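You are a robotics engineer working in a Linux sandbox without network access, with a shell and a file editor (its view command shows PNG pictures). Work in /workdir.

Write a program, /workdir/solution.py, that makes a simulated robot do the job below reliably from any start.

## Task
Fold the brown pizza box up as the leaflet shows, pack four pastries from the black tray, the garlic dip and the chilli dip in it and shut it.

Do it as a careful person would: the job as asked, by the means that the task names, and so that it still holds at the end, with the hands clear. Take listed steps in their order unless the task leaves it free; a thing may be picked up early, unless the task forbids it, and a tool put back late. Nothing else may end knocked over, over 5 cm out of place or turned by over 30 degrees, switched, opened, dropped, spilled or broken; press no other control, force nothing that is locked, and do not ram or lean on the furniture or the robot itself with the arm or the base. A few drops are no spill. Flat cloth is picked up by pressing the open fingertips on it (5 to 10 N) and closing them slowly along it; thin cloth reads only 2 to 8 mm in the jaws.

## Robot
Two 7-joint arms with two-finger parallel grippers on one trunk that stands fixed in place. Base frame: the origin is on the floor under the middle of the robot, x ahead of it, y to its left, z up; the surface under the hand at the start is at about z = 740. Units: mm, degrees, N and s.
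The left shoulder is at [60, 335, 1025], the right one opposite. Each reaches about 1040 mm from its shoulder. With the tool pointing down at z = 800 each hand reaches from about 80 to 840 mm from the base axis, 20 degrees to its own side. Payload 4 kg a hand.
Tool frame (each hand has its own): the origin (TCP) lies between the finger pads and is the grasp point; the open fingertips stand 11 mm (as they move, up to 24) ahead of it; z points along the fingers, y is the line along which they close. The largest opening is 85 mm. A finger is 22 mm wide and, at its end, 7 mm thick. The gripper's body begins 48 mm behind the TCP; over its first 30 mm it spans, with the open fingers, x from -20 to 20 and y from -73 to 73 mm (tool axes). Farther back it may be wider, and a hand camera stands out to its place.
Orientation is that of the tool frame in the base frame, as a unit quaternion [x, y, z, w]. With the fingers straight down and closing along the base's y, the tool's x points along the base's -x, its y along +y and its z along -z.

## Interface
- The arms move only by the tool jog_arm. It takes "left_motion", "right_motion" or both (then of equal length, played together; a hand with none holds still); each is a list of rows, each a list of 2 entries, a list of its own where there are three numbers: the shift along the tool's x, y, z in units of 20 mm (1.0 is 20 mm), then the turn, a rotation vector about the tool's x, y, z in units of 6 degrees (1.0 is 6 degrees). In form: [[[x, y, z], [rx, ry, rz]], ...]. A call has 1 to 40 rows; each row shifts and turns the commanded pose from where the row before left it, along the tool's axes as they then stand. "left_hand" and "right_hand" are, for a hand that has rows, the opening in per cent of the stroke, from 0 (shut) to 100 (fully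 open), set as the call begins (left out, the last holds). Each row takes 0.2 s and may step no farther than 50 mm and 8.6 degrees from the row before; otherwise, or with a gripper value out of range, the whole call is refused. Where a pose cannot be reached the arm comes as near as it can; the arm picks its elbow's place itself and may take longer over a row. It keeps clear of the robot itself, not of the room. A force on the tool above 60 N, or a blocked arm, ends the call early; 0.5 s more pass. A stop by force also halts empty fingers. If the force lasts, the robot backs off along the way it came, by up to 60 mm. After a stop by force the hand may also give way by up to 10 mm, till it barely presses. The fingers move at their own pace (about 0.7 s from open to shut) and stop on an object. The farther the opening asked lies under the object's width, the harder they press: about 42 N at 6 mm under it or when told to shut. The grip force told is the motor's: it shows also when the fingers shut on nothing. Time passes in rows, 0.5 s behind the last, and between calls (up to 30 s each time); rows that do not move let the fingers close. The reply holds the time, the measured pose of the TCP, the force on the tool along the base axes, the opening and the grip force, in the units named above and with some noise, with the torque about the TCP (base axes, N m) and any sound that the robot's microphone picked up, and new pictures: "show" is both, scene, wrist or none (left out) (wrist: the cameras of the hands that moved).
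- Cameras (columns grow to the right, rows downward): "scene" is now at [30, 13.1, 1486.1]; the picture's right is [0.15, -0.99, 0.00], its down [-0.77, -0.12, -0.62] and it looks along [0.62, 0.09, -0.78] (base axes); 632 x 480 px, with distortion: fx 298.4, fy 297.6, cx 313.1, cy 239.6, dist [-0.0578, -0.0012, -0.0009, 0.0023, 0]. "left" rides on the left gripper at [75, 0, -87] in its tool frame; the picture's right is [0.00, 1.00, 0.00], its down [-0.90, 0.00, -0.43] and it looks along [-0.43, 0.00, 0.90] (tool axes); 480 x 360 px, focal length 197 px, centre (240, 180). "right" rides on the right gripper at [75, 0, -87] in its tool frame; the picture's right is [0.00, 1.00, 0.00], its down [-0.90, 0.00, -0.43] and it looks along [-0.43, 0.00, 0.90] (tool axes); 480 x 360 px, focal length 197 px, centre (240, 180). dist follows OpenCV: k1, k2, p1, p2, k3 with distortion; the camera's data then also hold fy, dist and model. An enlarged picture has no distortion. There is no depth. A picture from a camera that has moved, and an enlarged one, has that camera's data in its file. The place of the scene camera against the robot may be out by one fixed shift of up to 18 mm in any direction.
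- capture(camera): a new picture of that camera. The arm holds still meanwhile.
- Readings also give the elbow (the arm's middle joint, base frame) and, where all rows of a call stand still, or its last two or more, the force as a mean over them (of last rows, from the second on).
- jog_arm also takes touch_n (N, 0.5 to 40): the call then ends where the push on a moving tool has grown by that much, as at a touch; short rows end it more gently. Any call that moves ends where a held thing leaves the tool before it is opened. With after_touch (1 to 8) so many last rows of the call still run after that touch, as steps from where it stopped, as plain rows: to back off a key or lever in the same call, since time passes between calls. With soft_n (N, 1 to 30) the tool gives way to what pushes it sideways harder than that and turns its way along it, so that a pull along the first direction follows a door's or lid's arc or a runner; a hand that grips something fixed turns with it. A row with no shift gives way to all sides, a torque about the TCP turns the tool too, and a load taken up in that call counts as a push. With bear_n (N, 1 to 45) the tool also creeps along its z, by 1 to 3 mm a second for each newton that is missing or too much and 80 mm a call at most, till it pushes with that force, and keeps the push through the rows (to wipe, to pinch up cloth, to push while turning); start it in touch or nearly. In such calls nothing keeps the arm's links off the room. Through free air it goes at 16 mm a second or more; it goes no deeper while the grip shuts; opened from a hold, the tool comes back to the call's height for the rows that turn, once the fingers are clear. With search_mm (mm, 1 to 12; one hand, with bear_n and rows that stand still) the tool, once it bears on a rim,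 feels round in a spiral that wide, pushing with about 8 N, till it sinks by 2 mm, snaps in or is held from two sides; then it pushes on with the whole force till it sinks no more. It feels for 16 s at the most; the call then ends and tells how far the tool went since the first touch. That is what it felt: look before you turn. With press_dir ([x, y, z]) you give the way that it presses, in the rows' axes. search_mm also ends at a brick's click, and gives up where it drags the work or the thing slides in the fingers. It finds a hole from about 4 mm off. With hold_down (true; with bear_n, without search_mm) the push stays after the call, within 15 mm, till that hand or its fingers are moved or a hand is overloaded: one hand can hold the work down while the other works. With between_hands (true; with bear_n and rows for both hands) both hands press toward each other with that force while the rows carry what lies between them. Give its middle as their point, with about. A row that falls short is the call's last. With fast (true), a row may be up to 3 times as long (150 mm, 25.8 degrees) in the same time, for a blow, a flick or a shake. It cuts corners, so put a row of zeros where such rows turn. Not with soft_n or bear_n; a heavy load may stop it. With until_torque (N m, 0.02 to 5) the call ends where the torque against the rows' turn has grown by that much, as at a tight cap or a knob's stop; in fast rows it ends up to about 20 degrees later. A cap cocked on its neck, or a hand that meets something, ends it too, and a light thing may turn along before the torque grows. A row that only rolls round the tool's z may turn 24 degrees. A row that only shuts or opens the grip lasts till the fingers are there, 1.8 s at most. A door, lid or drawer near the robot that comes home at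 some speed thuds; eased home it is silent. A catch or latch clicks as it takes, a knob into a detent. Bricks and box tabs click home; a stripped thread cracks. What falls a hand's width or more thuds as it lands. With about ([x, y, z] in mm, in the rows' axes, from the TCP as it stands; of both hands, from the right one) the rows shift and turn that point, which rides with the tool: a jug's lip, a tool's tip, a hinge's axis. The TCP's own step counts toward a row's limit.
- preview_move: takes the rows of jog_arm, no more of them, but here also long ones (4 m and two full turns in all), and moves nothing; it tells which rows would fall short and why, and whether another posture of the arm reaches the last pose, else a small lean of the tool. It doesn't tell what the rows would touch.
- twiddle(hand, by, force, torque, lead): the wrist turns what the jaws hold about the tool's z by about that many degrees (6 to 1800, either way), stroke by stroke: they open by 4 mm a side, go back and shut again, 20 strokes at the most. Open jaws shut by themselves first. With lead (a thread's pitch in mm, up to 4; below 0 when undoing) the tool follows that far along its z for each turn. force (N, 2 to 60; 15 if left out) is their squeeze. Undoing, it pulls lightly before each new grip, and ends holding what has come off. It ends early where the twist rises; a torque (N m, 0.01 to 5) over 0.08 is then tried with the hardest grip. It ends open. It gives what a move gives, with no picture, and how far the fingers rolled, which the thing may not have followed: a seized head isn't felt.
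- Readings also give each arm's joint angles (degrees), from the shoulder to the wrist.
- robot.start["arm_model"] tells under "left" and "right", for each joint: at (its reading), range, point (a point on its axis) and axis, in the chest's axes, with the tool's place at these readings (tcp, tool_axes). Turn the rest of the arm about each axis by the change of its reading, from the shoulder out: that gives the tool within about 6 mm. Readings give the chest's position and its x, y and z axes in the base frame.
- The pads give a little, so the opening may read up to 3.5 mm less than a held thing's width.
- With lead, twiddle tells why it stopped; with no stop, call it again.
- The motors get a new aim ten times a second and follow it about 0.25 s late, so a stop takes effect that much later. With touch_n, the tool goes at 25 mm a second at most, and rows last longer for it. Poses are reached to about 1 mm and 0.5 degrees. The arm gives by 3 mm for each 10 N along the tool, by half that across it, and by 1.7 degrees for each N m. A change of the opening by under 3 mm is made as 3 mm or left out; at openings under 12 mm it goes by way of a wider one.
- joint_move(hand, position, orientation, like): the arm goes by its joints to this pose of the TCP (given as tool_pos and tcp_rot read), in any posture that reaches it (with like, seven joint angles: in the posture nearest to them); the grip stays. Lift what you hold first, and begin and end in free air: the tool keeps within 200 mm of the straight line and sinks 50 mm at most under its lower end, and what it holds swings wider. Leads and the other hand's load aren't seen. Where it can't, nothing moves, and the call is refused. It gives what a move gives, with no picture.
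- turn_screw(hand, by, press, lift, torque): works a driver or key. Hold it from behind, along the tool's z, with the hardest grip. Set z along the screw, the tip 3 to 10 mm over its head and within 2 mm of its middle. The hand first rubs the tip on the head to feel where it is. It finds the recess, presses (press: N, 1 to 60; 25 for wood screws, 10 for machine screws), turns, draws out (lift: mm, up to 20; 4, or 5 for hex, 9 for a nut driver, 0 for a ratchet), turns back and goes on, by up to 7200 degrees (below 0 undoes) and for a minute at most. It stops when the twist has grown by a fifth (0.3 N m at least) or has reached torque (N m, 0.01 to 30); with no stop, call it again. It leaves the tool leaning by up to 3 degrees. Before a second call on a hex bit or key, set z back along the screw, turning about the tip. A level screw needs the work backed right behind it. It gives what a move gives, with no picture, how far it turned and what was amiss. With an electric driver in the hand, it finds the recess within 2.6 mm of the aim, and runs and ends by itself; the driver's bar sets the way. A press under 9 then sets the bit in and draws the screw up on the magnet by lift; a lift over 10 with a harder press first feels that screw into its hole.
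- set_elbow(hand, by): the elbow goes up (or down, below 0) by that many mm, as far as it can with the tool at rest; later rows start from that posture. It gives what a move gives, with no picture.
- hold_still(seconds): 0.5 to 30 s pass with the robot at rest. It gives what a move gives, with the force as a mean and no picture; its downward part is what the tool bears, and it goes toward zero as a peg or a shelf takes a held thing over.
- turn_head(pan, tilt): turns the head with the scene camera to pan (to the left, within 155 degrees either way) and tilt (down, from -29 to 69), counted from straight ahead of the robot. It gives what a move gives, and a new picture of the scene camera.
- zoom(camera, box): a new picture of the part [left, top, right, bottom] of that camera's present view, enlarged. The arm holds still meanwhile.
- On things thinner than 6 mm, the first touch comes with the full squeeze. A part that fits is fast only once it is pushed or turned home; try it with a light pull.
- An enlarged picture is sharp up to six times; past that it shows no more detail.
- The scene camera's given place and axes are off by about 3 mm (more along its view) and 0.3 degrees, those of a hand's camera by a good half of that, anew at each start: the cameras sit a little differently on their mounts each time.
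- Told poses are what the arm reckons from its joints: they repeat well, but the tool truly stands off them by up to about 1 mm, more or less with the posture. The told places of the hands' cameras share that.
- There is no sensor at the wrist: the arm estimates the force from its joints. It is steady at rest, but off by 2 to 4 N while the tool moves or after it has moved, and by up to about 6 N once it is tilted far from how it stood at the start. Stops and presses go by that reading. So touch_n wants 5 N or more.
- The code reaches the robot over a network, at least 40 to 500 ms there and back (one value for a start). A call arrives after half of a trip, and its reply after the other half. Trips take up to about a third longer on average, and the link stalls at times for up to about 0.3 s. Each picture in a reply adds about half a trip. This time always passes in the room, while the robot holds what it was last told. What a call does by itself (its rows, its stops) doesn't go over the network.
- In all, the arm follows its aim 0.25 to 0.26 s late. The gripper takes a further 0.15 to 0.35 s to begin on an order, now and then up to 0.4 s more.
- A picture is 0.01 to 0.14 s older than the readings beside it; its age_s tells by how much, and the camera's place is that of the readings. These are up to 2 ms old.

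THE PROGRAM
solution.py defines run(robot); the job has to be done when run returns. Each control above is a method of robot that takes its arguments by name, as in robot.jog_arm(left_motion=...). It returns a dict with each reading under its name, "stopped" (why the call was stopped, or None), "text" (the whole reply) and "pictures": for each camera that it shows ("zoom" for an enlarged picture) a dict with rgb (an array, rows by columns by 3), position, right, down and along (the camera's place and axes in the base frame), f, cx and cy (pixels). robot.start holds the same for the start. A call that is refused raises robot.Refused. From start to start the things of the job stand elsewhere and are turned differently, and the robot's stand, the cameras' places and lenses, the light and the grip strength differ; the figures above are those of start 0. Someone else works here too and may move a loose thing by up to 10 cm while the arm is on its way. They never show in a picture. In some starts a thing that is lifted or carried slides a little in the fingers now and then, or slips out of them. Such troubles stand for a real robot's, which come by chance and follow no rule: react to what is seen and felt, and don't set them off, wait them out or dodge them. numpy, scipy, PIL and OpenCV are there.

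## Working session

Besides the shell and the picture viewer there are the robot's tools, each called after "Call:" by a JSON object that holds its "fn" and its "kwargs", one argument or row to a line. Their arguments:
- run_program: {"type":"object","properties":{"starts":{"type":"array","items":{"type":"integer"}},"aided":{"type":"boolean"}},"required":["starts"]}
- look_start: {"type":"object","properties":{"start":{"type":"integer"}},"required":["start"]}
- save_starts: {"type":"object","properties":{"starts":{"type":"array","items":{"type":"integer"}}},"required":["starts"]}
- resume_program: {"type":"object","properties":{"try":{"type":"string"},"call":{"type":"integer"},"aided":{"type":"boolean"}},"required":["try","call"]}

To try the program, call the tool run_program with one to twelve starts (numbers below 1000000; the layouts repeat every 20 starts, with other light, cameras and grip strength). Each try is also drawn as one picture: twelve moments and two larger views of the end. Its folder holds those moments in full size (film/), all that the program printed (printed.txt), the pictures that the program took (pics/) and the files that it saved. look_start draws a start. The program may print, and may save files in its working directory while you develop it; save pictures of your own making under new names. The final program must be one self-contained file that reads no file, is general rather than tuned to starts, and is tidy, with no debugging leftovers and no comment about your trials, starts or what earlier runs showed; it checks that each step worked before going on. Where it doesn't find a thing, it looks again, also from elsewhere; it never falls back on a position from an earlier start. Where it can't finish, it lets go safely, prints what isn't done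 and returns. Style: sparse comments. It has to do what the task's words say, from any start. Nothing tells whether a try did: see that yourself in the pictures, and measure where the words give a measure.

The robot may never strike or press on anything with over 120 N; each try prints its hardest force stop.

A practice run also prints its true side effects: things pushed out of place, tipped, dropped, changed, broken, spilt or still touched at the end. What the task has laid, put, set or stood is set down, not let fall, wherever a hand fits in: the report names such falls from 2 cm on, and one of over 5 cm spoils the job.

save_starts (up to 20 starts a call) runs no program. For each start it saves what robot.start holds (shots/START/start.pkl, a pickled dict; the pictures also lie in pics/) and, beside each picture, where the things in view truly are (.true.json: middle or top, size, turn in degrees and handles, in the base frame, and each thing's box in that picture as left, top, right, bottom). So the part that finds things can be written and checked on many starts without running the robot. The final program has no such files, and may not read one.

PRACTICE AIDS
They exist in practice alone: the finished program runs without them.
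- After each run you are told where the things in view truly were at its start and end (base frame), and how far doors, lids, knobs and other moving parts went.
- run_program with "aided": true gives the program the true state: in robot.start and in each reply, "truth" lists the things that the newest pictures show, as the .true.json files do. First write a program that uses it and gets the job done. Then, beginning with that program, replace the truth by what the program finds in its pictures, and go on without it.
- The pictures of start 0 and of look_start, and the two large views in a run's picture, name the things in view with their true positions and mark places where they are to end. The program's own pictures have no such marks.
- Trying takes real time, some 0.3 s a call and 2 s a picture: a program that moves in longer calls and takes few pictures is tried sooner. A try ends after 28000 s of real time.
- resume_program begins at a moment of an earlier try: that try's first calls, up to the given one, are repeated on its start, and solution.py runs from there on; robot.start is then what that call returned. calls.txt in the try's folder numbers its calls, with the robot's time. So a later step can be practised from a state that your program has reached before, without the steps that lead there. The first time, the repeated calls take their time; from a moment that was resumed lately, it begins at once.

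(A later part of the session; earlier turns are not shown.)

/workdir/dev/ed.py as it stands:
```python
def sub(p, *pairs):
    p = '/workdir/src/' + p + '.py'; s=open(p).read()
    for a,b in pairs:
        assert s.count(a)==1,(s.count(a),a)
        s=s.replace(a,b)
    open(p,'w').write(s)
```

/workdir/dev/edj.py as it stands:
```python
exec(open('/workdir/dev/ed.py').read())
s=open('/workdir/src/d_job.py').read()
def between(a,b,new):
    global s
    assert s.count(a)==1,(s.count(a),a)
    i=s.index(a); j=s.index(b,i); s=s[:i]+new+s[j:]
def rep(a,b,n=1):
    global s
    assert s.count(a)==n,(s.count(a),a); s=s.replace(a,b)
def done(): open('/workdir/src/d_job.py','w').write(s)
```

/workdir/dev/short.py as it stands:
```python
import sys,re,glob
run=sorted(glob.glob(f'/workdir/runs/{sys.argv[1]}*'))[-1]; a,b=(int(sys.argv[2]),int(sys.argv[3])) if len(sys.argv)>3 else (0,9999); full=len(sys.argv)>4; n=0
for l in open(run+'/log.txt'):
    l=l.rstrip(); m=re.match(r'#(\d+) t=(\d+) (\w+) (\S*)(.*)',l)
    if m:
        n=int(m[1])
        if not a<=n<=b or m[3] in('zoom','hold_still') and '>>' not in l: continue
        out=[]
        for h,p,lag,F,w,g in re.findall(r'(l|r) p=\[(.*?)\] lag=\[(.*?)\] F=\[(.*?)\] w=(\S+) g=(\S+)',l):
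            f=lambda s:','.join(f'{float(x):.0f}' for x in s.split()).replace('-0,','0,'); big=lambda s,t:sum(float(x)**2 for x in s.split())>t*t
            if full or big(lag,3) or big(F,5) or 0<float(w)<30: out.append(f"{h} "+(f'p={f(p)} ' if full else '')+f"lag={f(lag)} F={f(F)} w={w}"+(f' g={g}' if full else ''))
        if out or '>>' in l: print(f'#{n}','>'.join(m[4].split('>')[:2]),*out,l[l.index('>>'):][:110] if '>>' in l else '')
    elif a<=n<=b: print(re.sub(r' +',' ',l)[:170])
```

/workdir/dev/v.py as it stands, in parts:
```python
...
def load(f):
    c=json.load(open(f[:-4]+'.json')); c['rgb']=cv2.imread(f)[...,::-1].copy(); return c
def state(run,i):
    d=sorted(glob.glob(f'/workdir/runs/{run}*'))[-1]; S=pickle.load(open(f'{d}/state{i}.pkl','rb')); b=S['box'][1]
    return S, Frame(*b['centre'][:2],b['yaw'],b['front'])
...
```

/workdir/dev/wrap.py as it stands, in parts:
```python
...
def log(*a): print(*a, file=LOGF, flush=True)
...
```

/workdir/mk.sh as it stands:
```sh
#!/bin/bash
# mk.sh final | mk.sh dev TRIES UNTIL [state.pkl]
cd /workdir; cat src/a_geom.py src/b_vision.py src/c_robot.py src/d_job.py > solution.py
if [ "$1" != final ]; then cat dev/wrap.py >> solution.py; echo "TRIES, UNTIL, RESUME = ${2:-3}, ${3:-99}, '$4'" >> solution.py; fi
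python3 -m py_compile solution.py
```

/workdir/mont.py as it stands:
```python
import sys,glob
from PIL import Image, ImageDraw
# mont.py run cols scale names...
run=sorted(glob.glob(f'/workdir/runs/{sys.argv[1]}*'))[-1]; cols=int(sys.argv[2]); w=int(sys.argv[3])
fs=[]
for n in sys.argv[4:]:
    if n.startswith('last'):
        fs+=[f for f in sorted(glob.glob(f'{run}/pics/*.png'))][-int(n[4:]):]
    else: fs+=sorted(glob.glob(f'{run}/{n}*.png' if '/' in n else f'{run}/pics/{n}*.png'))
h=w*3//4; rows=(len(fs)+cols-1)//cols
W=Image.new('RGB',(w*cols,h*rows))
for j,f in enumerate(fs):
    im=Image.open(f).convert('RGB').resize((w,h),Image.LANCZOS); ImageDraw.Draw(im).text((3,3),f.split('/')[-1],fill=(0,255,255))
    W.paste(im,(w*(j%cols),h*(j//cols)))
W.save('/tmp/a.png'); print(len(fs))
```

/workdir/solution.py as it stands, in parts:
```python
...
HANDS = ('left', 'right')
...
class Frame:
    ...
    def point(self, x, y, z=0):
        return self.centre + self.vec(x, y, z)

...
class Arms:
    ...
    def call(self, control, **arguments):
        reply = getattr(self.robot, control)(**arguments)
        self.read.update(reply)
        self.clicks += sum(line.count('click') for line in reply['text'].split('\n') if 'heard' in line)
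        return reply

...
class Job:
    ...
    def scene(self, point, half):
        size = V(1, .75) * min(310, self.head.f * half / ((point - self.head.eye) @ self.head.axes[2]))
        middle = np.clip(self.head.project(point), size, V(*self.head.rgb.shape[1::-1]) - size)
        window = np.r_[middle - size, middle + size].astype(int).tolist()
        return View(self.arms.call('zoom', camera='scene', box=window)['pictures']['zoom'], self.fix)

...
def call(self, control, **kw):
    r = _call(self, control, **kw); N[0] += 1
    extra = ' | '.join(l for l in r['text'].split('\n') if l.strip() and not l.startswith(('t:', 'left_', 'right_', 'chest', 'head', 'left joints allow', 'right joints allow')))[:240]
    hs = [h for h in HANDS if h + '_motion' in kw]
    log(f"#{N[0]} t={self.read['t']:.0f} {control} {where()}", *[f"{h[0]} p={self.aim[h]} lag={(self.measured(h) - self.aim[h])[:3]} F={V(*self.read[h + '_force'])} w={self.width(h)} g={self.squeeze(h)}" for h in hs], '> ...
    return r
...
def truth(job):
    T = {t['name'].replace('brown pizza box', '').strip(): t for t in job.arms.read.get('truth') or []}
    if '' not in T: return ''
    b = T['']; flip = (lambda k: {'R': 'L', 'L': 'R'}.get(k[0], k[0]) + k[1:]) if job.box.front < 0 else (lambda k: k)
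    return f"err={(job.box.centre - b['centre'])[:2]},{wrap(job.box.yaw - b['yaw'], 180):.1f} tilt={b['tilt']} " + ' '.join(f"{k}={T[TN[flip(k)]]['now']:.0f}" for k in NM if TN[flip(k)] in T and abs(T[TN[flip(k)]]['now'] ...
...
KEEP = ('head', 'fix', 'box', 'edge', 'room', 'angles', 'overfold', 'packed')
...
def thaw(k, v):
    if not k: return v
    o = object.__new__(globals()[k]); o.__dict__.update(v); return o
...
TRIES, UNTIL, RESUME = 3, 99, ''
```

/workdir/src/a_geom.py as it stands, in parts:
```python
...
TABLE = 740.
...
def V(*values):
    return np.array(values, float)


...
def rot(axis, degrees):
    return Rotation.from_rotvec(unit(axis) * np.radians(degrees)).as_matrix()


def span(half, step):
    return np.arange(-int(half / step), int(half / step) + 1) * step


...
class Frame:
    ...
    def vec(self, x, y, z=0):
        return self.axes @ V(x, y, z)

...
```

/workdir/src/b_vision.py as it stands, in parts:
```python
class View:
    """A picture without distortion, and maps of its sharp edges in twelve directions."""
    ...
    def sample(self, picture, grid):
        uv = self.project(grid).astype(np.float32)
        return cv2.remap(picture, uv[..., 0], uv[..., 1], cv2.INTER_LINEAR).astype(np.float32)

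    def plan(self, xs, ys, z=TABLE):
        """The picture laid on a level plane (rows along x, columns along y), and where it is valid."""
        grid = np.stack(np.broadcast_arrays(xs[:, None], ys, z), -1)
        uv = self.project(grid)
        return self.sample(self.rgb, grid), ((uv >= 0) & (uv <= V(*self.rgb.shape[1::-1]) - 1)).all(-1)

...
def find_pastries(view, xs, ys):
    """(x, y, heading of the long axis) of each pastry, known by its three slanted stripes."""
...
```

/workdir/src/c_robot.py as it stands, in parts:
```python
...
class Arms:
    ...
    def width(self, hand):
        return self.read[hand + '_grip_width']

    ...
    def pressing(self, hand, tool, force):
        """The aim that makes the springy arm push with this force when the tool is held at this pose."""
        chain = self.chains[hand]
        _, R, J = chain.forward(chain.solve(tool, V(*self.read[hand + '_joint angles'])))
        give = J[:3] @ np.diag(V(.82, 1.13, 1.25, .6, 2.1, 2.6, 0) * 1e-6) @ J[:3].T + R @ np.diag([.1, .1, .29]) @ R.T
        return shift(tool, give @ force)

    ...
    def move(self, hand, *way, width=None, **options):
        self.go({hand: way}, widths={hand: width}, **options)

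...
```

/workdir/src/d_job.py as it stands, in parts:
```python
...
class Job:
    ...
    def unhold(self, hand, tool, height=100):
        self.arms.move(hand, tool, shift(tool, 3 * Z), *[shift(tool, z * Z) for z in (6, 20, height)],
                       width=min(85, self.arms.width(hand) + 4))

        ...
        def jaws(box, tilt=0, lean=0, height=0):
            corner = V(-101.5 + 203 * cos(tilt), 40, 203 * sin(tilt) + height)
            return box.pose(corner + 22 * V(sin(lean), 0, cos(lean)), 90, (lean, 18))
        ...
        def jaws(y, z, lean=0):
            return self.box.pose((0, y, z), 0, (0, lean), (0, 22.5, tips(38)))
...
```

```bash
cd /workdir; sed -n 398,462p src/d_job.py; python3 dev/short.py 052_start209 108 127 full | cut -c1-260; ls runs/052_start205/pics | tail -12
```

```text
        def chain():
            return Leaf(self.box, (-40, 81.5), (0, 1), 107)

        def wall(box):
            return box.pose((-102, 10, 24), -90, (0, -12))

        def jaws(y, z, lean=0):
            return self.box.pose((0, y, z), 0, (0, lean), (0, 22.5, tips(38)))
        arms.go({front: [shift(chain().finger(16, -90, (0, 48), 22), self.box.vec(0, 25, 100))],
                 back: [shift(wall(self.box), 90 * Z)]}, widths={front: 0, back: 55})
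        self.pinch(back, wall, 55, 1, 8)
        under = chain().finger(16, -90, (0, 48), 22)
        arms.move(back, shift(wall(self.box), self.box.vec(7, 0, 60)), step=12)
        arms.move(front, shift(under, self.box.vec(0, 22, 100)), shift(under, self.box.vec(0, 22, 12)))
        arms.move(front, shift(under, self.box.vec(0, 4, 7)), under, step=8)
        arms.move(back, shift(wall(self.box), self.box.vec(2, 0, 12)), step=8)
        arms.release(back, 45)
        arms.rise(back, 70)
        held = self.hold(back, self.box, (0, -30), -90, (0, -13), 26)
        self.locate(['front'])
        arms.move(front, *[arms.pressing(front, chain().finger(angle, np.interp(angle, (30, 80), (-90, 0)),
                                                               (0, np.interp(angle, (15, 88), (48, 12)))), 3 * chain().inward(angle))
                           for angle in np.linspace(18, 88, 10)], step=12)
        arms.move(front, jaws(108, 95, 8))
        arms.grip(front, 38)
        arms.move(front, jaws(88, 95, 8), step=8)
        roll = ((70, 93, 6, -5, -2), (54, 83, 3, -4, -4), (45, 68, 0, -1, -6), (43, 54, 0, 0, -8), (43, 38, 0, 3, -7),
                (43, 14, 0, 5, -4), (43, 8, 0, 5, -2))
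        arms.move(front, *[arms.pressing(front, jaws(y, z, lean), self.box.vec(0, fy, fz)) for y, z, lean, fy, fz in roll], step=5)
        self.unhold(back, held)
        arms.clicks = 0
        for _ in range(5):
            arms.grip(front, 0, 6)
            width = arms.width(front)
            if width < 14:
                break
            arms.grip(front, width + 4)
        arms.grip(front, 45)
        arms.rise(front, 80, step=25)
        if not 5 < width < 14:
            raise Trouble('the inner wall does not close')
        self.angles.update({'front': 90, 'rim': 88, 'inner': 92, 'far side': 90, 'near side': 90,
                            'far front ear': 90, 'near front ear': 90})

    def lock_front(self):
        """Presses the rim until the inner wall's tabs click into the floor."""
        arms, (front, back) = self.arms, self.hands
        arms.go({front: [self.box.pose((-50, 90, 100), 0)], back: [self.box.pose((0, -240, 130), 0, (0, -4))]}, widths={front: 0})
        self.locate(['rim'])
        for x in (-50, 50):
            tool = self.box.pose((x, 78, 53), 0)
            arms.move(front, shift(tool, 25 * Z), shift(tool, 5 * Z))
            arms.move(front, arms.pressing(front, tool, -22 * Z), step=3)
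            arms.move(front, shift(tool, 25 * Z), step=10)
        arms.rise(front, 30)
        if not arms.clicks and not self.last_try:
            raise Trouble('the tabs have not clicked')

    def take_front(self):
        """Pinches the front wall of the standing or tipped box. Gives the grip's pose for any tip about the back crease."""
        arms, hand = self.arms, self.hands[0]

        def jaws(box, lean, tip=0):
            turn = box.axes @ rot(X, tip) @ box.axes.T
 LOC [425. 135.8],0.8 moved=4 score=0.43 err=[ 1. -1.2],-0.2 tilt=0 Rs=87 Rbe=88 Lbe=84 fw=11 wt=6 iw=5
#109 front_wall:1008 l p=383,232,858,1,0,12 lag=-1,-1,1 F=2,3,-1 w=0.0 g=16.4 
#110 front_wall:1011 l p=423,269,854,1,0,8 lag=-1,-2,1 F=1,0,-0 w=0.0 g=16.1 
#111 front_wall:1012 l p=423,269,854,1,0,8 lag=-1,-2,-0 F=1,-1,-2 w=37.6 g=0.0 
#112 front_wall:1013 l p=423,249,854,1,0,8 lag=-1,-2,0 F=1,2,-0 w=37.6 g=0.0 
#113 front_wall:1016 l p=424,204,770,1,0,0 lag=0,-2,5 F=1,2,7 w=43.6 g=3.0 
#114 front_wall:1017>unhold:789 r p=424,107,853,-89,0,-13 lag=0,-1,-1 F=-1,1,1 w=84.8 g=0.0 
#115 front_wall:1020 l p=424,204,770,1,0,0 lag=0,-2,4 F=1,2,6 w=44.0 g=10.5 
#116 front_wall:1024 l p=424,204,770,1,0,0 lag=0,-2,5 F=0,-1,1 w=49.2 g=0.6 
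#117 front_wall:1020 l p=424,204,770,1,0,0 lag=0,-2,5 F=1,-2,-2 w=41.6 g=17.6 
#118 front_wall:1024 l p=424,204,770,1,0,0 lag=0,-1,4 F=1,-2,-1 w=50.0 g=7.0 
#119 front_wall:1020 l p=424,204,770,1,0,0 lag=0,-1,5 F=0,-2,-0 w=47.2 g=17.0 
#120 front_wall:1024 l p=424,204,770,1,0,0 lag=0,-1,5 F=0,-1,0 w=52.0 g=1.1 
#121 front_wall:1020 l p=424,204,770,1,0,0 lag=0,-1,4 F=0,-1,0 w=51.2 g=18.5 
#122 front_wall:1024 l p=424,204,770,1,0,0 lag=0,-1,4 F=1,-1,0 w=55.2 g=0.0 
#123 front_wall:1020 l p=424,204,770,1,0,0 lag=0,-1,4 F=0,-1,0 w=54.0 g=11.2 
#124 front_wall:1024 l p=424,204,770,1,0,0 lag=0,-1,4 F=0,-1,0 w=57.6 g=0.1 
#125 front_wall:1025 l p=424,204,770,1,0,0 lag=0,-1,4 F=1,-1,1 w=46.0 g=1.5 
#126 front_wall:1026 l p=424,204,850,1,0,0 lag=0,0,2 F=0,-1,-3 w=44.8 g=0.1 
TROUBLE the inner wall does not close ['front_wall:1028']
 EST Rs=83 Ls=85 Rfe=72 Lfe=72 Rbe=88 Lbe=84 clicks 0 edge 198.0
#127  r p=424,97,897,-89,0,-13 lag=0,-1,-0 F=0,0,-0 w=84.8 g=0.0 
353_zoom.json
353_zoom.png
355_zoom.json
355_zoom.png
356_zoom.json
356_zoom.png
357_zoom.json
357_zoom.png
360_zoom.json
360_zoom.png
361_zoom.json
361_zoom.png
```

```bash
cd /workdir && python3 dev/short.py 052_start209 96 108 full | cut -c1-230; for s in 200 201 202 203 204 205 206 207 208; do echo $s $(grep -B12 "=== 5" runs/052_start$s/log.txt | grep -o "w=[0-9.]*" | tr '\n' ' '); grep -A40 "=== 4" runs/052_start$s/log.txt | grep "front_wall:1016\|LOC" | tail -3 | head -2| cut -c1-170; done; cat runs/052_start209/calls.txt | sed -n 106,113p | cut -c1-200; ls runs/052_start209/film; python3 mont.py 052_start209 3 520 last5
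```

```text
 LOC [423. 139.],0.9 moved=1 score=0.56 err=[ 0. -1.],-0.1 tilt=0 Rs=85 Rfe=72 Rbe=88
#97 front_wall:998>pinch:795 r p=321,142,788,-89,0,-12 lag=-2,1,-0 F=-2,0,1 w=55.6 g=0.0 
#98 front_wall:998>pinch:796 r p=321,142,788,-89,0,-12 lag=-2,1,-0 F=-2,0,1 w=2.8 g=17.4 
#99 front_wall:1000 r p=328,142,848,-89,0,-12 lag=-1,0,0 F=0,0,-2 w=2.8 g=17.1 
#100 front_wall:1001 l p=380,359,780,-89,-1,48 lag=0,-1,0 F=0,-1,1 w=0.0 g=16.4 
#101 front_wall:1002 l p=380,337,768,-89,-1,48 lag=-1,-1,1 F=2,0,0 w=0.0 g=16.2 
#102 front_wall:1003 r p=323,142,800,-89,0,-12 lag=-1,1,-0 F=-1,-1,2 w=2.8 g=17.2 
#103 front_wall:1004 r p=323,142,800,-89,0,-12 lag=-1,1,-0 F=-1,-1,1 w=44.8 g=0.0 
#104 front_wall:1005 r p=323,142,870,-89,0,-12 lag=-1,2,-1 F=-1,0,1 w=44.8 g=0.0 
#105 front_wall:1006>hold:783 r p=424,107,843,-89,0,-13 lag=0,-1,0 F=-1,1,0 w=84.8 g=0.0 
#106 front_wall:1006>hold:784 r p=424,107,761,-89,0,-13 lag=-1,0,0 F=-1,1,2 w=84.8 g=0.0 
#107 front_wall:1006>hold:785 r p=419,102,735,-89,0,-13 lag=4,5,20 F=0,0,31 w=85.6 g=1.0 
 LOC [425. 135.8],0.8 moved=4 score=0.43 err=[ 1. -1.2],-0.2 tilt=0 Rs=87 Rbe=88 Lbe=84 fw=11 wt=6 iw=5
200 w=11 w=5 w=0.0 w=0.0 w=38.1 w=37.4 w=38.8 w=84.7 w=9.1 w=45.1 w=45.1 w=90 w=92
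   LOC [500.  120.4],-0.2 moved=4 score=0.45 err=[-1.  -1.6],-0.2 tilt=0 Rs=87 Ls=84 Rbe=86 Lbe=83 fw=11 wt=6 iw=5
#122 t=290 jog_arm front_wall:1016 l p=[500.1 189.3 769.4  -0.2   0.    0. ] lag=[-0.2 -1.3  2.5] F=[-0.7 -1.3  2.4] w=38.8 g=1.0 
201 w=0.0 w=0.0 w=37.6 w=37.6 w=38.7 w=84.7 w=19.6 w=24.0 w=9.2 w=45.1 w=45.1 w=90 w=92
   LOC [444.8 -35. ],-0.7 moved=4 score=0.44 err=[-0.2  0. ],0.3 tilt=0 Rs=87 Ls=84 Rbe=85 Lbe=85 fw=10 wt=5 iw=4
#113 t=277 jog_arm front_wall:1016 l p=[445.5  34.3 769.   -0.7   0.    0. ] lag=[-0.4 -0.7  3. ] F=[-1.  -1.7  4. ] w=38.7 g=1.1 
202 w=0.0 w=0.0 w=37.5 w=37.5 w=38.5 w=84.8 w=19.2 w=24.5 w=9.2 w=45.2 w=45.2 w=90 w=92
   LOC [485.5 -23.4],-0.5 moved=6 score=0.43 err=[ 0.5 -1.4],0.5 tilt=0 Rs=87 Ls=84 Rbe=85 Lbe=86 fw=11 wt=5 iw=5
#113 t=286 jog_arm front_wall:1016 l p=[486.2  46.  768.9  -0.5   0.    0. ] lag=[-0.8 -2.   1.1] F=[-0.7 -0.6  1.7] w=38.5 g=1.5 
203 w=11 w=5 w=0.0 w=0.0 w=37.6 w=37.6 w=38.4 w=84.8 w=9.2 w=45.1 w=45.1 w=90 w=92
   LOC [486.   99.4],0.3 moved=5 score=0.49 err=[1.  0.4],0.3 tilt=0 Rs=87 Ls=83 Rbe=85 Lbe=88 fw=11 wt=6 iw=5
#130 t=321 jog_arm front_wall:1016 l p=[485.5 168.2 769.4   0.3   0.    0. ] lag=[ 0.6 -1.7  1.2] F=[ 0.2 -0.8  2.7] w=38.4 g=1.9 
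204 w=11 w=5 w=0.0 w=0.0 w=37.6 w=37.6 w=38.8 w=84.8 w=9.2 w=45.2 w=45.2 w=90 w=92
   LOC [433.5  83.8],0.3 moved=4 score=0.49 err=[ 0.5 -1.2],0.3 tilt=0 Rs=87 Ls=85 Rbe=86 Lbe=85 fw=11 wt=5 iw=5
#113 t=275 jog_arm front_wall:1016 l p=[432.9 152.3 769.4   0.3   0.    0. ] lag=[ 0.9 -0.8  3.9] F=[0.6 2.4 4.9] w=38.8 g=1.2 
205 w=0.0 w=0.0 w=37.7 w=37.7 w=38.0 w=84.8 w=19.2 w=23.9 w=9.1 w=45.2 w=45.2 w=90 w=92
   LOC [507.2  99. ],0.8 moved=5 score=0.48 err=[ 2.2 -3. ],0.8 tilt=0 Rs=87 Ls=83 Rbe=84 Lbe=84 fw=12 wt=6 iw=5
#114 t=296 jog_arm front_wall:1016 l p=[506.1 168.1 769.3   0.8   0.    0. ] lag=[ 0.6 -1.6  1.7] F=[1.2 0.8 5.1] w=38.0 g=0.9 
206 w=37.6 w=37.6 w=38.4 w=84.8 w=22.4 w=28.0 w=18.0 w=22.8 w=9.2 w=45.2 w=45.2 w=90 w=92
   LOC [502.5   4.9],0.5 moved=4 score=0.41 err=[ 1.5 -0.1],0.4 tilt=0 Rs=87 Ls=84 Rbe=85 Lbe=86 fw=11 wt=5 iw=5
#121 t=321 jog_arm front_wall:1016 l p=[502.   74.2 769.    0.5   0.    0. ] lag=[-2.  -1.5 -0.2] F=[-0.9 -1.7  3.1] w=38.4 g=0.2 
207 w=11 w=5 w=0.0 w=0.0 w=37.6 w=38.0 w=38.4 w=84.8 w=9.2 w=45.1 w=45.1 w=90 w=92
   LOC [506.2 146.4],-0.4 moved=5 score=0.45 err=[0.2 0.4],0.6 tilt=0 Rs=87 Ls=82 Rbe=86 Lbe=86 fw=11 wt=6 iw=5
#116 t=330 jog_arm front_wall:1016 l p=[506.5 215.3 769.5  -0.4   0.    0. ] lag=[-0.5 -1.9  2.5] F=[ 1.1 -1.5  4.4] w=38.4 g=0.6 
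208 w=11 w=5 w=0.0 w=0.0 w=37.6 w=37.6 w=38.4 w=84.8 w=9.2 w=45.2 w=45.2 w=90 w=92
   LOC [459.5  81.3],0.3 moved=6 score=0.50 err=[2.5 0.3],0.3 tilt=0 Rs=87 Ls=82 Rbe=84 Lbe=86 fw=11 wt=5 iw=5
#116 t=312 jog_arm front_wall:1016 l p=[459.  149.9 769.4   0.3   0.    0. ] lag=[ 0.5 -1.3  1.3] F=[1.3 0.2 3.4] w=38.4 g=1.5 
106 266.0 s jog_arm
107 267.9 s jog_arm
108 268.0 s zoom
109 275.3 s jog_arm
110 277.1 s jog_arm
111 278.9 s jog_arm
112 280.1 s jog_arm
113 287.1 s jog_arm
00_0s.png
01_17s.png
02_42s.png
03_61s.png
04_92s.png
05_110s.png
06_145s.png
07_171s.png
08_206s.png
09_246s.png
10_313s.png
11_358s.png
5
```

View /tmp/a.png

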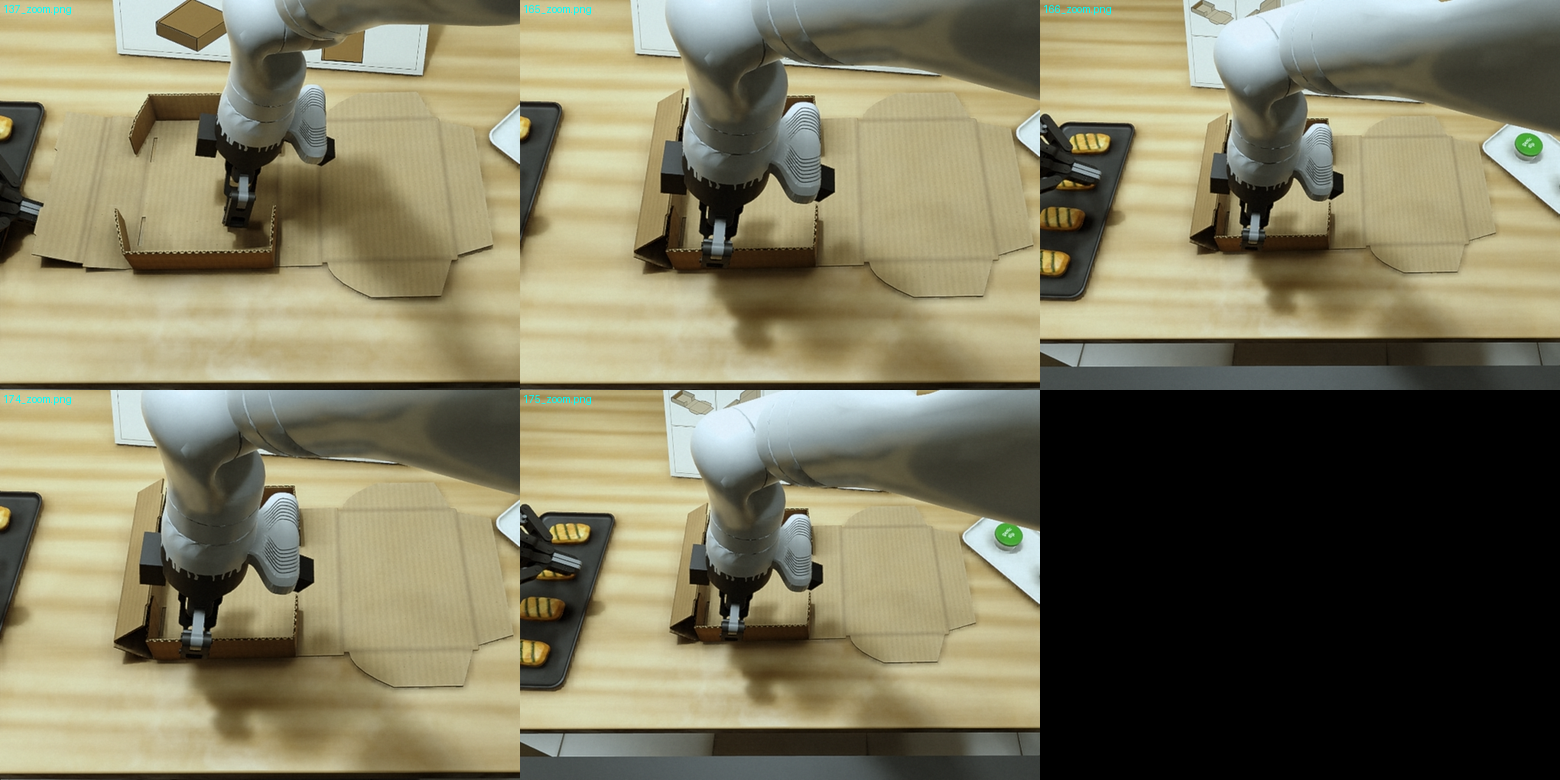

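```bash
cd /workdir && cat > dev/peek.py <<'E'


def run(robot):
    S = pickle.load(open(RESUME, 'rb')); robot.start['arm_model'] = S['model']
    if 'left_tool_pos' not in robot.start: robot.start.update(robot.hold_still(seconds=.5))
    job = Job(robot)
    for k in KEEP: setattr(job, k, thaw(*S[k]))
    job.scene(job.box.point(0, 50, 30), 170); print(truth(job))
    T = {t['name']: t for t in job.arms.read['truth']}
    for c in HANDS:
        r = job.arms.call('capture', camera=c); print(truth(job))
E
./mk.sh dev 3 99 /workdir/runs/052_start209/state4.pkl && cat dev/peek.py >> solution.py
```

```text
(no output)
```

Call:
{"fn": "resume_program", "kwargs": {
  "try": "052_start209",
  "call": 113,
  "aided": true
}}

```text
start 209: the program ran to its end; ended at 288 s after 3 calls; force stops 0; side effects: pz box is still touched; pz box front is still touched; pz box inner is still touched; picture: runs/053_start209/film.png
truly, at the start (base frame, mm): brown pizza box middle [380.0, 114.0, 741.0], turned -178.0 degrees; pastry middle [503.0, 427.0, 755.0], turned -88.0 degrees; brown pizza box inside top [380.0, 112.0, 743.0], turned -178.0 degrees; pastry middle [299.0, 433.0, 755.0], turned -97.0 degrees; pastry middle [367.0, 431.0, 755.0], turned -94.0 degrees; pastry middle [435.0, 429.0, 755.0], turned -91.0 degrees; garlic dip middle [491.0, -279.0, 756.0], turned -47.0 degrees; chilli dip middle [426.0, -341.0, 756.0], turned -47.0 degrees; brown pizza box back wall middle [384.0, 6.0, 741.0], turned to -0.0 degrees (shut 90.0, open 0.0); brown pizza box lid middle [388.0, -96.0, 741.0], turned to 0.0 degrees (shut 90.0, open 0.0); brown pizza box right back ear middle [257.0, 2.0, 741.0], turned to 0.0 degrees (shut 90.0, open 0.0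); brown pizza box left back ear middle [511.0, 11.0, 741.0], turned to 0.0 degrees (shut 90.0, open 0.0); brown pizza box right lid wing middle [271.0, -103.0, 741.0], turned to 0.0 degrees (shut 90.0, open 0.0); brown pizza box left lid wing middle [504.0, -95.0, 741.0], turned to 0.0 degrees (shut 90.0, open 0.0); brown pizza box right side middle [253.0, 109.0, 741.0], turned to 0.0 degrees (shut 90.0, open 0.0); brown pizza box lid flap middle [391.0, -193.0, 741.0], turned to 0.0 degrees (shut 90.0, open 0.0)
truly, at the end (base frame, mm): brown pizza box middle [424.0, 137.0, 741.0], turned -179.0 degrees; pastry middle [503.0, 427.0, 755.0], turned -88.0 degrees; brown pizza box inside top [424.0, 136.0, 743.0], turned -179.0 degrees; pastry middle [299.0, 433.0, 755.0], turned -97.0 degrees; pastry middle [367.0, 431.0, 755.0], turned -94.0 degrees; pastry middle [435.0, 429.0, 755.0], turned -91.0 degrees; garlic dip middle [491.0, -279.0, 756.0], turned -47.0 degrees; chilli dip middle [426.0, -341.0, 756.0], turned -47.0 degrees; brown pizza box inner wall middle [423.0, 202.0, 768.0], turned to 58.9 degrees (shut 90.0, open 0.0); brown pizza box front wall middle [423.0, 219.0, 767.0], turned to 90.3 degrees (shut 90.0, open 0.0); brown pizza box wall top middle [423.0, 215.0, 792.0], turned to 98.1 degrees (shut 90.0, open 0.0); brown pizza box back wall middle [425.0, 30.0, 742.0], turned to 1.6 degrees (shut 90.0, open 0.0); brown pizza box right back ear middle [352.0, 57.0, 767.0], turned to 87.5 degrees (shut 90.0, open 0.0); brown pizza box left back ear middle [498.0, 57.0, 767.0], turned to 84.5 degrees (shut 90.0, open 0.0); brown pizza box right side middle [323.0, 136.0, 767.0], turned to 90.6 degrees (shut 90.0, open 0.0); brown pizza box left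 side middle [525.0, 138.0, 767.0], turned to 90.6 degrees (shut 90.0, open 0.0)
truly, parts that move: brown pizza box back wall turns from 90 (shut) to 0 (open) degrees: -0 at the start, -0.8 to 15.3 on the way, 1.6 at the end; brown pizza box lid turns from 90 (shut) to 0 (open) degrees: 0 at the start, -0.7 to 0 on the way, -0.6 at the end; brown pizza box right back ear turns from 90 (shut) to 0 (open) degrees: 0 at the start, -63.4 to 151.6 on the way, 87.5 at the end; brown pizza box left back ear turns from 90 (shut) to 0 (open) degrees: 0 at the start, -67 to 147.3 on the way, 84.5 at the end; brown pizza box right lid wing turns from 90 (shut) to 0 (open) degrees: 0 at the start, 0 to 1.4 on the way, 1.4 at the end; brown pizza box left lid wing turns from 90 (shut) to 0 (open) degrees: 0 at the start, 0 to 0.1 on the way, 0.1 at the end; brown pizza box right side turns from 90 (shut) to 0 (open) degrees: 0 at the start, -5.3 to 156.7 on the way, 90.6 at the end; brown pizza box lid flap turns from 90 (shut) to 0 (open) degrees: 0 at the start, 0 to 0 on the way, 0 at the end
err=[-0.8  1.8],-0.2 tilt=0 Rfe=90 Lfe=90 Rbe=88 Lbe=84 fw=90 wt=98 iw=59
err=[-0.8  1.8],-0.2 tilt=0 Rfe=90 Lfe=90 Rbe=88 Lbe=84 fw=90 wt=98 iw=59
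err=[-0.8  1.8],-0.2 tilt=0 Rfe=90 Lfe=90 Rbe=88 Lbe=84 fw=90 wt=98 iw=59
```

```bash
cd /workdir && python3 mont.py 053_start209 3 600 last3
```

```text
3
```

View /tmp/a.png

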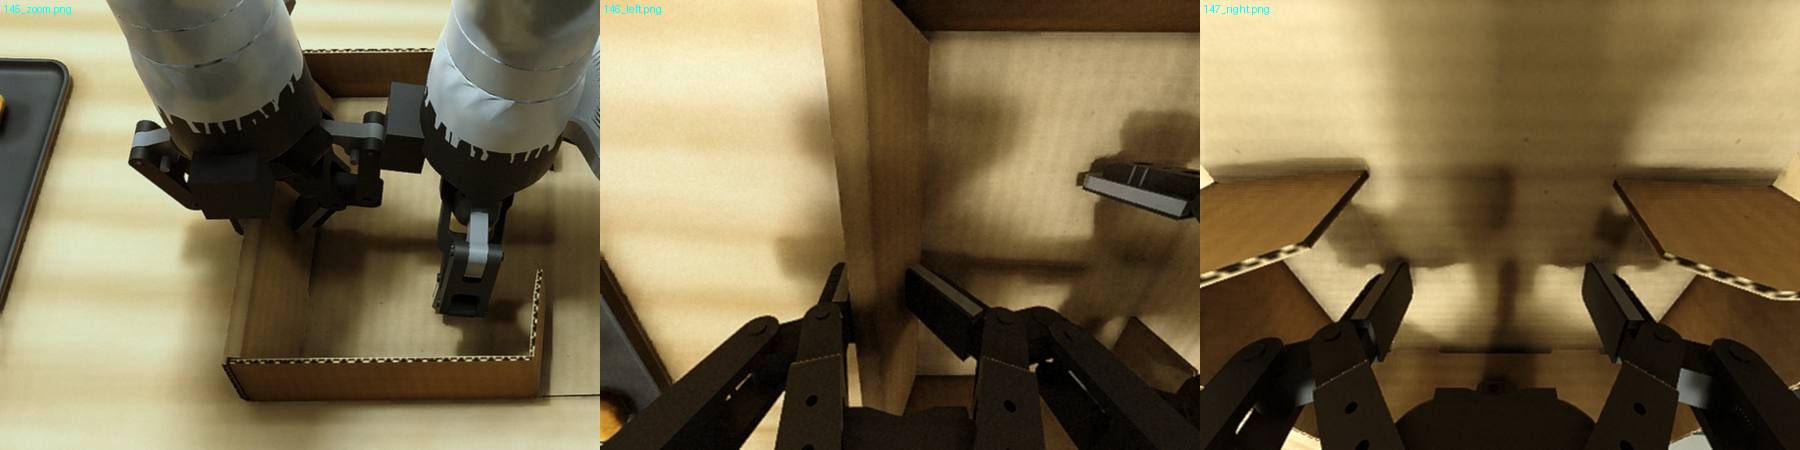

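```bash
cd /workdir && python3 - <<'E'
exec(open('/workdir/dev/edj.py').read())
between("        roll = ((70, 93, 6", "        self.unhold(back, held)\n        arms.clicks", '''        roll = [arms.pressing(front, jaws(y, z, lean), self.box.vec(0, fy, fz))
                for y, z, lean, fy, fz in ((70, 93, 6, -5, -2), (54, 83, 3, -4, -4), (45, 68, 0, -1, -6), (43, 54, 0, 0, -8),
                                           (43, 38, 0, 3, -7), (43, 14, 0, 5, -4), (43, 8, 0, 5, -2))]
        arms.move(front, *roll, step=5)
        for _ in range(3):
            # A finger that has curled in on the wall shows as a wider opening.
            if arms.width(front) > 40.5:
                arms.move(front, jaws(43, 45), step=8)
                arms.move(front, *roll[-3:], step=5)
''')
done()
E
./mk.sh dev 3 6 /workdir/runs/052_start209/state4.pkl; grep "=== 4" runs/052_start209/log.txt; cat > /tmp/t.py <<'E'
exec(open('/workdir/dev/v.py').read())
E
cat dev/v.py | head -40; python3 mont.py 052_start205 3 600 353 356 360
```

```text
=== 4 fold the front wall from call 93
exec(''.join(open(f'/workdir/src/{n}.py').read() for n in('a_geom','b_vision')))
import json,pickle,glob,re,sys
np.set_printoptions(precision=2,suppress=True,linewidth=200)
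ALL=list(PANELS)
NM=dict(Rs='near side',Ls='far side',Rfe='near front ear',Lfe='far front ear',Rbe='near back ear',Lbe='far back ear',fw='front',wt='rim',iw='inner',bw='back',lid='lid',flap='flap',Rw='near wing',Lw='far wing')
def load(f):
    c=json.load(open(f[:-4]+'.json')); c['rgb']=cv2.imread(f)[...,::-1].copy(); return c
def state(run,i):
    d=sorted(glob.glob(f'/workdir/runs/{run}*'))[-1]; S=pickle.load(open(f'{d}/state{i}.pkl','rb')); b=S['box'][1]
    return S, Frame(*b['centre'][:2],b['yaw'],b['front'])
def zoom(run,call):
    d=sorted(glob.glob(f'/workdir/runs/{run}*'))[-1]
    calls=[int(m[1]) for l in open(d+'/log.txt') for m in [re.match(r'#(\d+) t=\d+ zoom',l)] if m]
    return sorted(glob.glob(d+'/pics/*_zoom.png'))[calls.index(call)]
def draw(view,box,angles,names=None,im=None,col=(0,255,255),k=2):
    if im is None: im=cv2.resize(view.rgb,None,fx=k,fy=k,interpolation=cv2.INTER_CUBIC)
    p,_=lines(angles,box.local(view.eye),names or ALL)
    for u in view.project(box.place(p)): cv2.circle(im,tuple(((u+.5)*k).astype(int).tolist()),1,col,-1)
    return im
3
```

View /tmp/a.png

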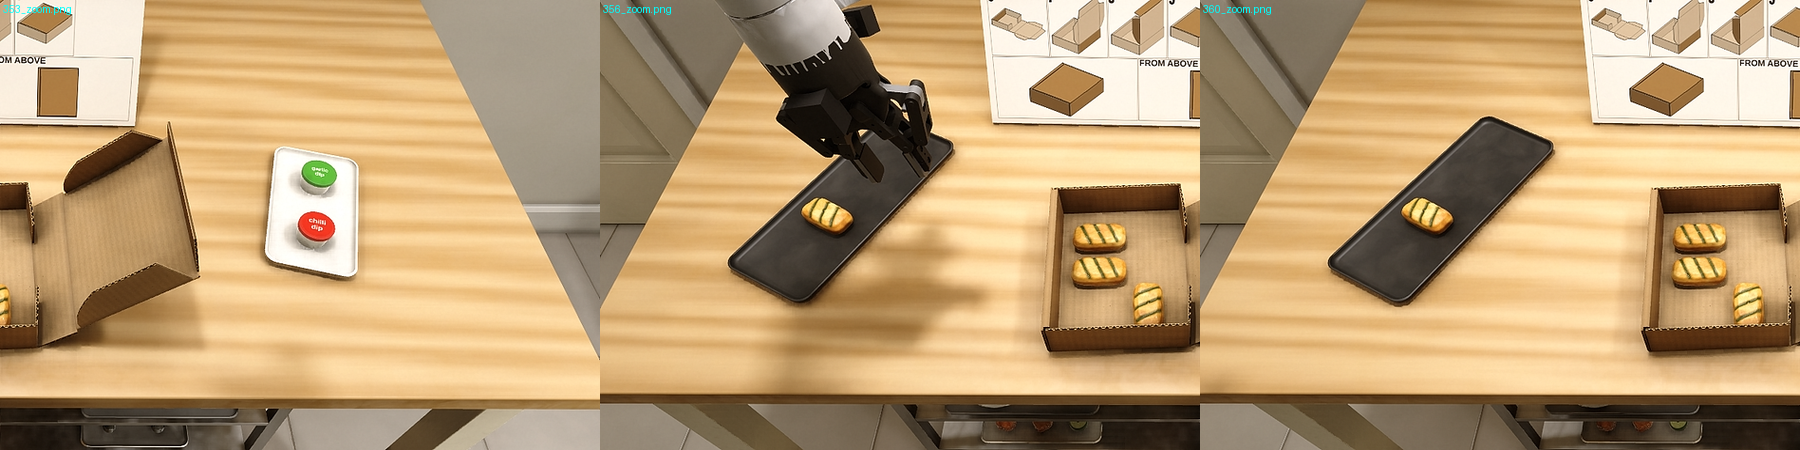

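Call:
{"fn": "resume_program", "kwargs": {
  "try": "052_start209",
  "call": 93,
  "aided": true
}}

```text
start 209: the program ran to its end; ended at 322 s after 39 calls; force stops 0; side effects: none; picture: runs/054_start209/film.png
truly, at the start (base frame, mm): brown pizza box middle [380.0, 114.0, 741.0], turned -178.0 degrees; pastry middle [503.0, 427.0, 755.0], turned -88.0 degrees; brown pizza box inside top [380.0, 112.0, 743.0], turned -178.0 degrees; pastry middle [299.0, 433.0, 755.0], turned -97.0 degrees; pastry middle [367.0, 431.0, 755.0], turned -94.0 degrees; pastry middle [435.0, 429.0, 755.0], turned -91.0 degrees; garlic dip middle [491.0, -279.0, 756.0], turned -47.0 degrees; chilli dip middle [426.0, -341.0, 756.0], turned -47.0 degrees; brown pizza box back wall middle [384.0, 6.0, 741.0], turned to -0.0 degrees (shut 90.0, open 0.0); brown pizza box lid middle [388.0, -96.0, 741.0], turned to 0.0 degrees (shut 90.0, open 0.0); brown pizza box right back ear middle [257.0, 2.0, 741.0], turned to 0.0 degrees (shut 90.0, open 0.0); brown pizza box left back ear middle [511.0, 11.0, 741.0], turned to 0.0 degrees (shut 90.0, open 0.0); brown pizza box right lid wing middle [271.0, -103.0, 741.0], turned to 0.0 degrees (shut 90.0, open 0.0); brown pizza box left lid wing middle [504.0, -95.0, 741.0], turned to 0.0 degrees (shut 90.0, open 0.0); brown pizza box right side middle [253.0, 109.0, 741.0], turned to 0.0 degrees (shut 90.0, open 0.0); brown pizza box lid flap middle [391.0, -193.0, 741.0], turned to 0.0 degrees (shut 90.0, open 0.0)
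truly, at the end (base frame, mm): brown pizza box middle [423.0, 127.0, 741.0], turned -179.0 degrees; pastry middle [503.0, 427.0, 755.0], turned -88.0 degrees; brown pizza box inside top [423.0, 125.0, 743.0], turned -179.0 degrees; pastry middle [299.0, 433.0, 755.0], turned -97.0 degrees; pastry middle [367.0, 431.0, 755.0], turned -94.0 degrees; pastry middle [435.0, 429.0, 755.0], turned -91.0 degrees; garlic dip middle [491.0, -279.0, 756.0], turned -47.0 degrees; chilli dip middle [426.0, -341.0, 756.0], turned -47.0 degrees; brown pizza box wall top middle [422.0, 205.0, 793.0], turned to 89.2 degrees (shut 90.0, open 0.0); brown pizza box left front ear middle [494.0, 206.0, 767.0], turned to 89.6 degrees (shut 90.0, open 0.0); brown pizza box inner wall middle [422.0, 202.0, 768.0], turned to 90.0 degrees (shut 90.0, open 0.0); brown pizza box front wall middle [422.0, 209.0, 767.0], turned to 89.4 degrees (shut 90.0, open 0.0); brown pizza box left side middle [524.0, 128.0, 767.0], turned to 90.5 degrees (shut 90.0, open 0.0); brown pizza box lid middle [425.0, -82.0, 742.0], turned to -1.1 degrees (shut 90.0, open 0.0); brown pizza box right front ear middle [350.0, 205.0, 767.0], turned to 89.6 degrees (shut 90.0, open 0.0); brown pizza box lid flap middle [427.0, -180.0, 742.0], turned to 0.2 degrees (shut 90.0, open 0.0)
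truly, parts that move: brown pizza box back wall turns from 90 (shut) to 0 (open) degrees: -0 at the start, -0.8 to 15.3 on the way, 1.5 at the end; brown pizza box lid turns from 90 (shut) to 0 (open) degrees: 0 at the start, -1.1 to 0 on the way, -1.1 at the end; brown pizza box right back ear turns from 90 (shut) to 0 (open) degrees: 0 at the start, -63.4 to 151.6 on the way, 87.3 at the end; brown pizza box left back ear turns from 90 (shut) to 0 (open) degrees: 0 at the start, -67 to 147.3 on the way, 84.3 at the end; brown pizza box right lid wing turns from 90 (shut) to 0 (open) degrees: 0 at the start, 0 to 1.4 on the way, 1.4 at the end; brown pizza box left lid wing turns from 90 (shut) to 0 (open) degrees: 0 at the start, 0 to 0.1 on the way, 0.1 at the end; brown pizza box right side turns from 90 (shut) to 0 (open) degrees: 0 at the start, -5.3 to 156.7 on the way, 90.5 at the end; brown pizza box lid flap turns from 90 (shut) to 0 (open) degrees: 0 at the start, 0 to 0.2 on the way, 0.2 at the end
```

```bash
cd /workdir && python3 dev/short.py 054_start209 112 124 full | cut -c1-130; cat > /tmp/t.py <<'E'
exec(open('/workdir/dev/v.py').read())
S,box=state('052_start205',15); fix=S['fix'][1]; edge=S['edge'][1]
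import __main__
def striped(view, thing):
    slant, across = np.meshgrid(span(25.3, 2.1), span(9, 3), indexing='ij')
    grid = np.stack([slant - .45 * across, across, 0 * across], -1) @ rot(Z, thing[2]).T + V(*thing[:2], TABLE + 25)
    profile = view.sample(view.rgb, grid).mean(1) + 1
    red, yellowness = profile[:, 0], profile[:, 1] / profile[:, 0]
    dark = [k + red[k:k + 3].argmin() for k in (3, 11, 19)]
    contrast = np.log((np.minimum(red[:-1:8], red[8::8]) + 20) / (red[dark] + 20))
    tint = yellowness[dark] - np.maximum(yellowness[:-1:8], yellowness[8::8])
    print(thing,contrast,tint, red.astype(int))
    return contrast.min() > .2 and tint.min() > -.09
for n in (356,360):
    v=View(load(f'/workdir/runs/052_start205/pics/{n}_zoom.png'),fix)
    m=V(edge+250,340,TABLE); print(find_pastries(v,m[0]+span(270,1.5),m[1]+span(370,1.5)))
p,_=v.plan(590+span(50,.25),458+span(50,.25),TABLE+25); cv2.imwrite('/tmp/a.png',p[...,::-1])
E
python3 /tmp/t.py
```

```text
#112 front_wall:1013 l p=423,250,854,1,0,8 lag=-1,-1,0 F=2,2,-1 w=37.6 g=0.0 
#113 front_wall:1017 l p=424,204,770,1,0,0 lag=1,-1,8 F=0,2,13 w=42.8 g=4.1 
#114 front_wall:1021 l p=424,202,808,1,0,0 lag=0,0,0 F=-1,0,-4 w=38.8 g=1.3 
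#115 front_wall:1022 l p=424,204,770,1,0,0 lag=0,0,2 F=3,1,1 w=38.8 g=1.1 
#116 front_wall:1023>unhold:789 r p=424,107,853,-89,0,-13 lag=-1,1,-2 F=1,0,1 w=84.8 g=0.0 
#117 front_wall:1026 l p=424,204,770,1,0,0 lag=0,0,1 F=1,0,-0 w=20.8 g=18.3 
#118 front_wall:1030 l p=424,204,770,1,0,0 lag=0,0,1 F=1,-1,-1 w=25.6 g=1.4 
#119 front_wall:1026 l p=424,204,770,1,0,0 lag=0,0,1 F=2,1,1 w=17.2 g=17.7 
#120 front_wall:1030 l p=424,204,770,1,0,0 lag=0,-1,1 F=2,0,1 w=22.0 g=1.3 
#121 front_wall:1026 l p=424,204,770,1,0,0 lag=0,-1,1 F=1,0,2 w=9.2 g=17.5 
#122 front_wall:1031 l p=424,204,770,1,0,0 lag=0,0,1 F=1,0,0 w=45.6 g=0.0 
#123 front_wall:1032 l p=424,204,850,1,0,0 lag=0,-1,2 F=0,-1,-3 w=45.6 g=0.1 
 EST Rs=90 Ls=90 Rfe=90 Lfe=90 Rbe=88 Lbe=84 fw=90 wt=88 iw=92 clicks 0 edge 198.0
=== 5 lock the tabs from call 123
#124 lock_front:1041 l p=374,226,864,1,0,0 lag=1,0,1 F=3,-2,-1 w=0.0 g=16.2 r p=428,-106,894,1,0,-4 lag=0,-1,0 F=-2,2,0 w=84.8 g=0
[501.5  100.    91.45] [0.64 0.73 0.69] [ 0.04  0.01 -0.02] [251 251 254 186 123 200 255 253 253 254 251 166 112 206 255 254 253 254 252 183 110 196 251 249 239]
[554.  103.   92.2] [0.63 0.72 0.69] [0.03 0.08 0.04] [254 254 254 196 125 194 253 254 253 253 248 167 113 195 255 255 253 254 248 175 108 172 247 246 237]
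[453.5   41.5    2.52] [0.53 0.72 0.63] [ 0.05 -0.01 -0.03] [219 233 242 139 121 183 243 248 253 255 254 179 113 190 254 254 254 255 254 200 118 195 253 250 241]
[587.   457.    62.86] [0.55 0.82 0.45] [-0.09 -0.04 -0.08] [251 254 241 136 140 213 254 255 253 254 251 160 101 215 255 254 255 255 251 168 119 202 250 230 199]
[506.    68.5   88.47] [0.   0.05 0.63] [-0.   -0.02  0.05] [223 223 222 221 220 218 219 219 218 216 209 206 208 225 247 250 254 254 253 181 125 195 251 255 254]
[array([501.5 , 100.  ,  91.45]), array([554. , 103. ,  92.2]), array([453.5 ,  41.5 ,   2.52])]
[501.5  100.    91.46] [0.62 0.71 0.69] [ 0.04 -0.   -0.03] [251 252 255 190 126 201 255 253 253 254 252 170 114 207 255 254 253 254 252 187 110 198 252 250 239]
[554.   103.    92.28] [0.62 0.72 0.7 ] [0.02 0.09 0.04] [254 254 254 197 127 195 253 253 253 253 249 166 113 193 255 255 254 253 248 176 108 174 247 246 237]
[455.    38.5    1.54] [0.49 0.69 0.59] [-0.01 -0.04 -0.07] [236 244 247 148 136 202 251 252 254 255 255 183 117 192 254 254 254 254 254 195 126 206 250 248 242]
[587.   457.    62.86] [0.56 0.79 0.46] [-0.09 -0.04 -0.08] [251 254 242 135 142 213 254 255 253 254 251 161 103 215 254 253 254 255 251 169 118 203 249 231 199]
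[array([501.5 , 100.  ,  91.46]), array([554.  , 103.  ,  92.28]), array([455.  ,  38.5 ,   1.54])][ WARN:0@1.583] global loadsave.cpp:1063 imwrite_ Unsupported depth image for selected encoder is fallbacked to CV_8U.
```

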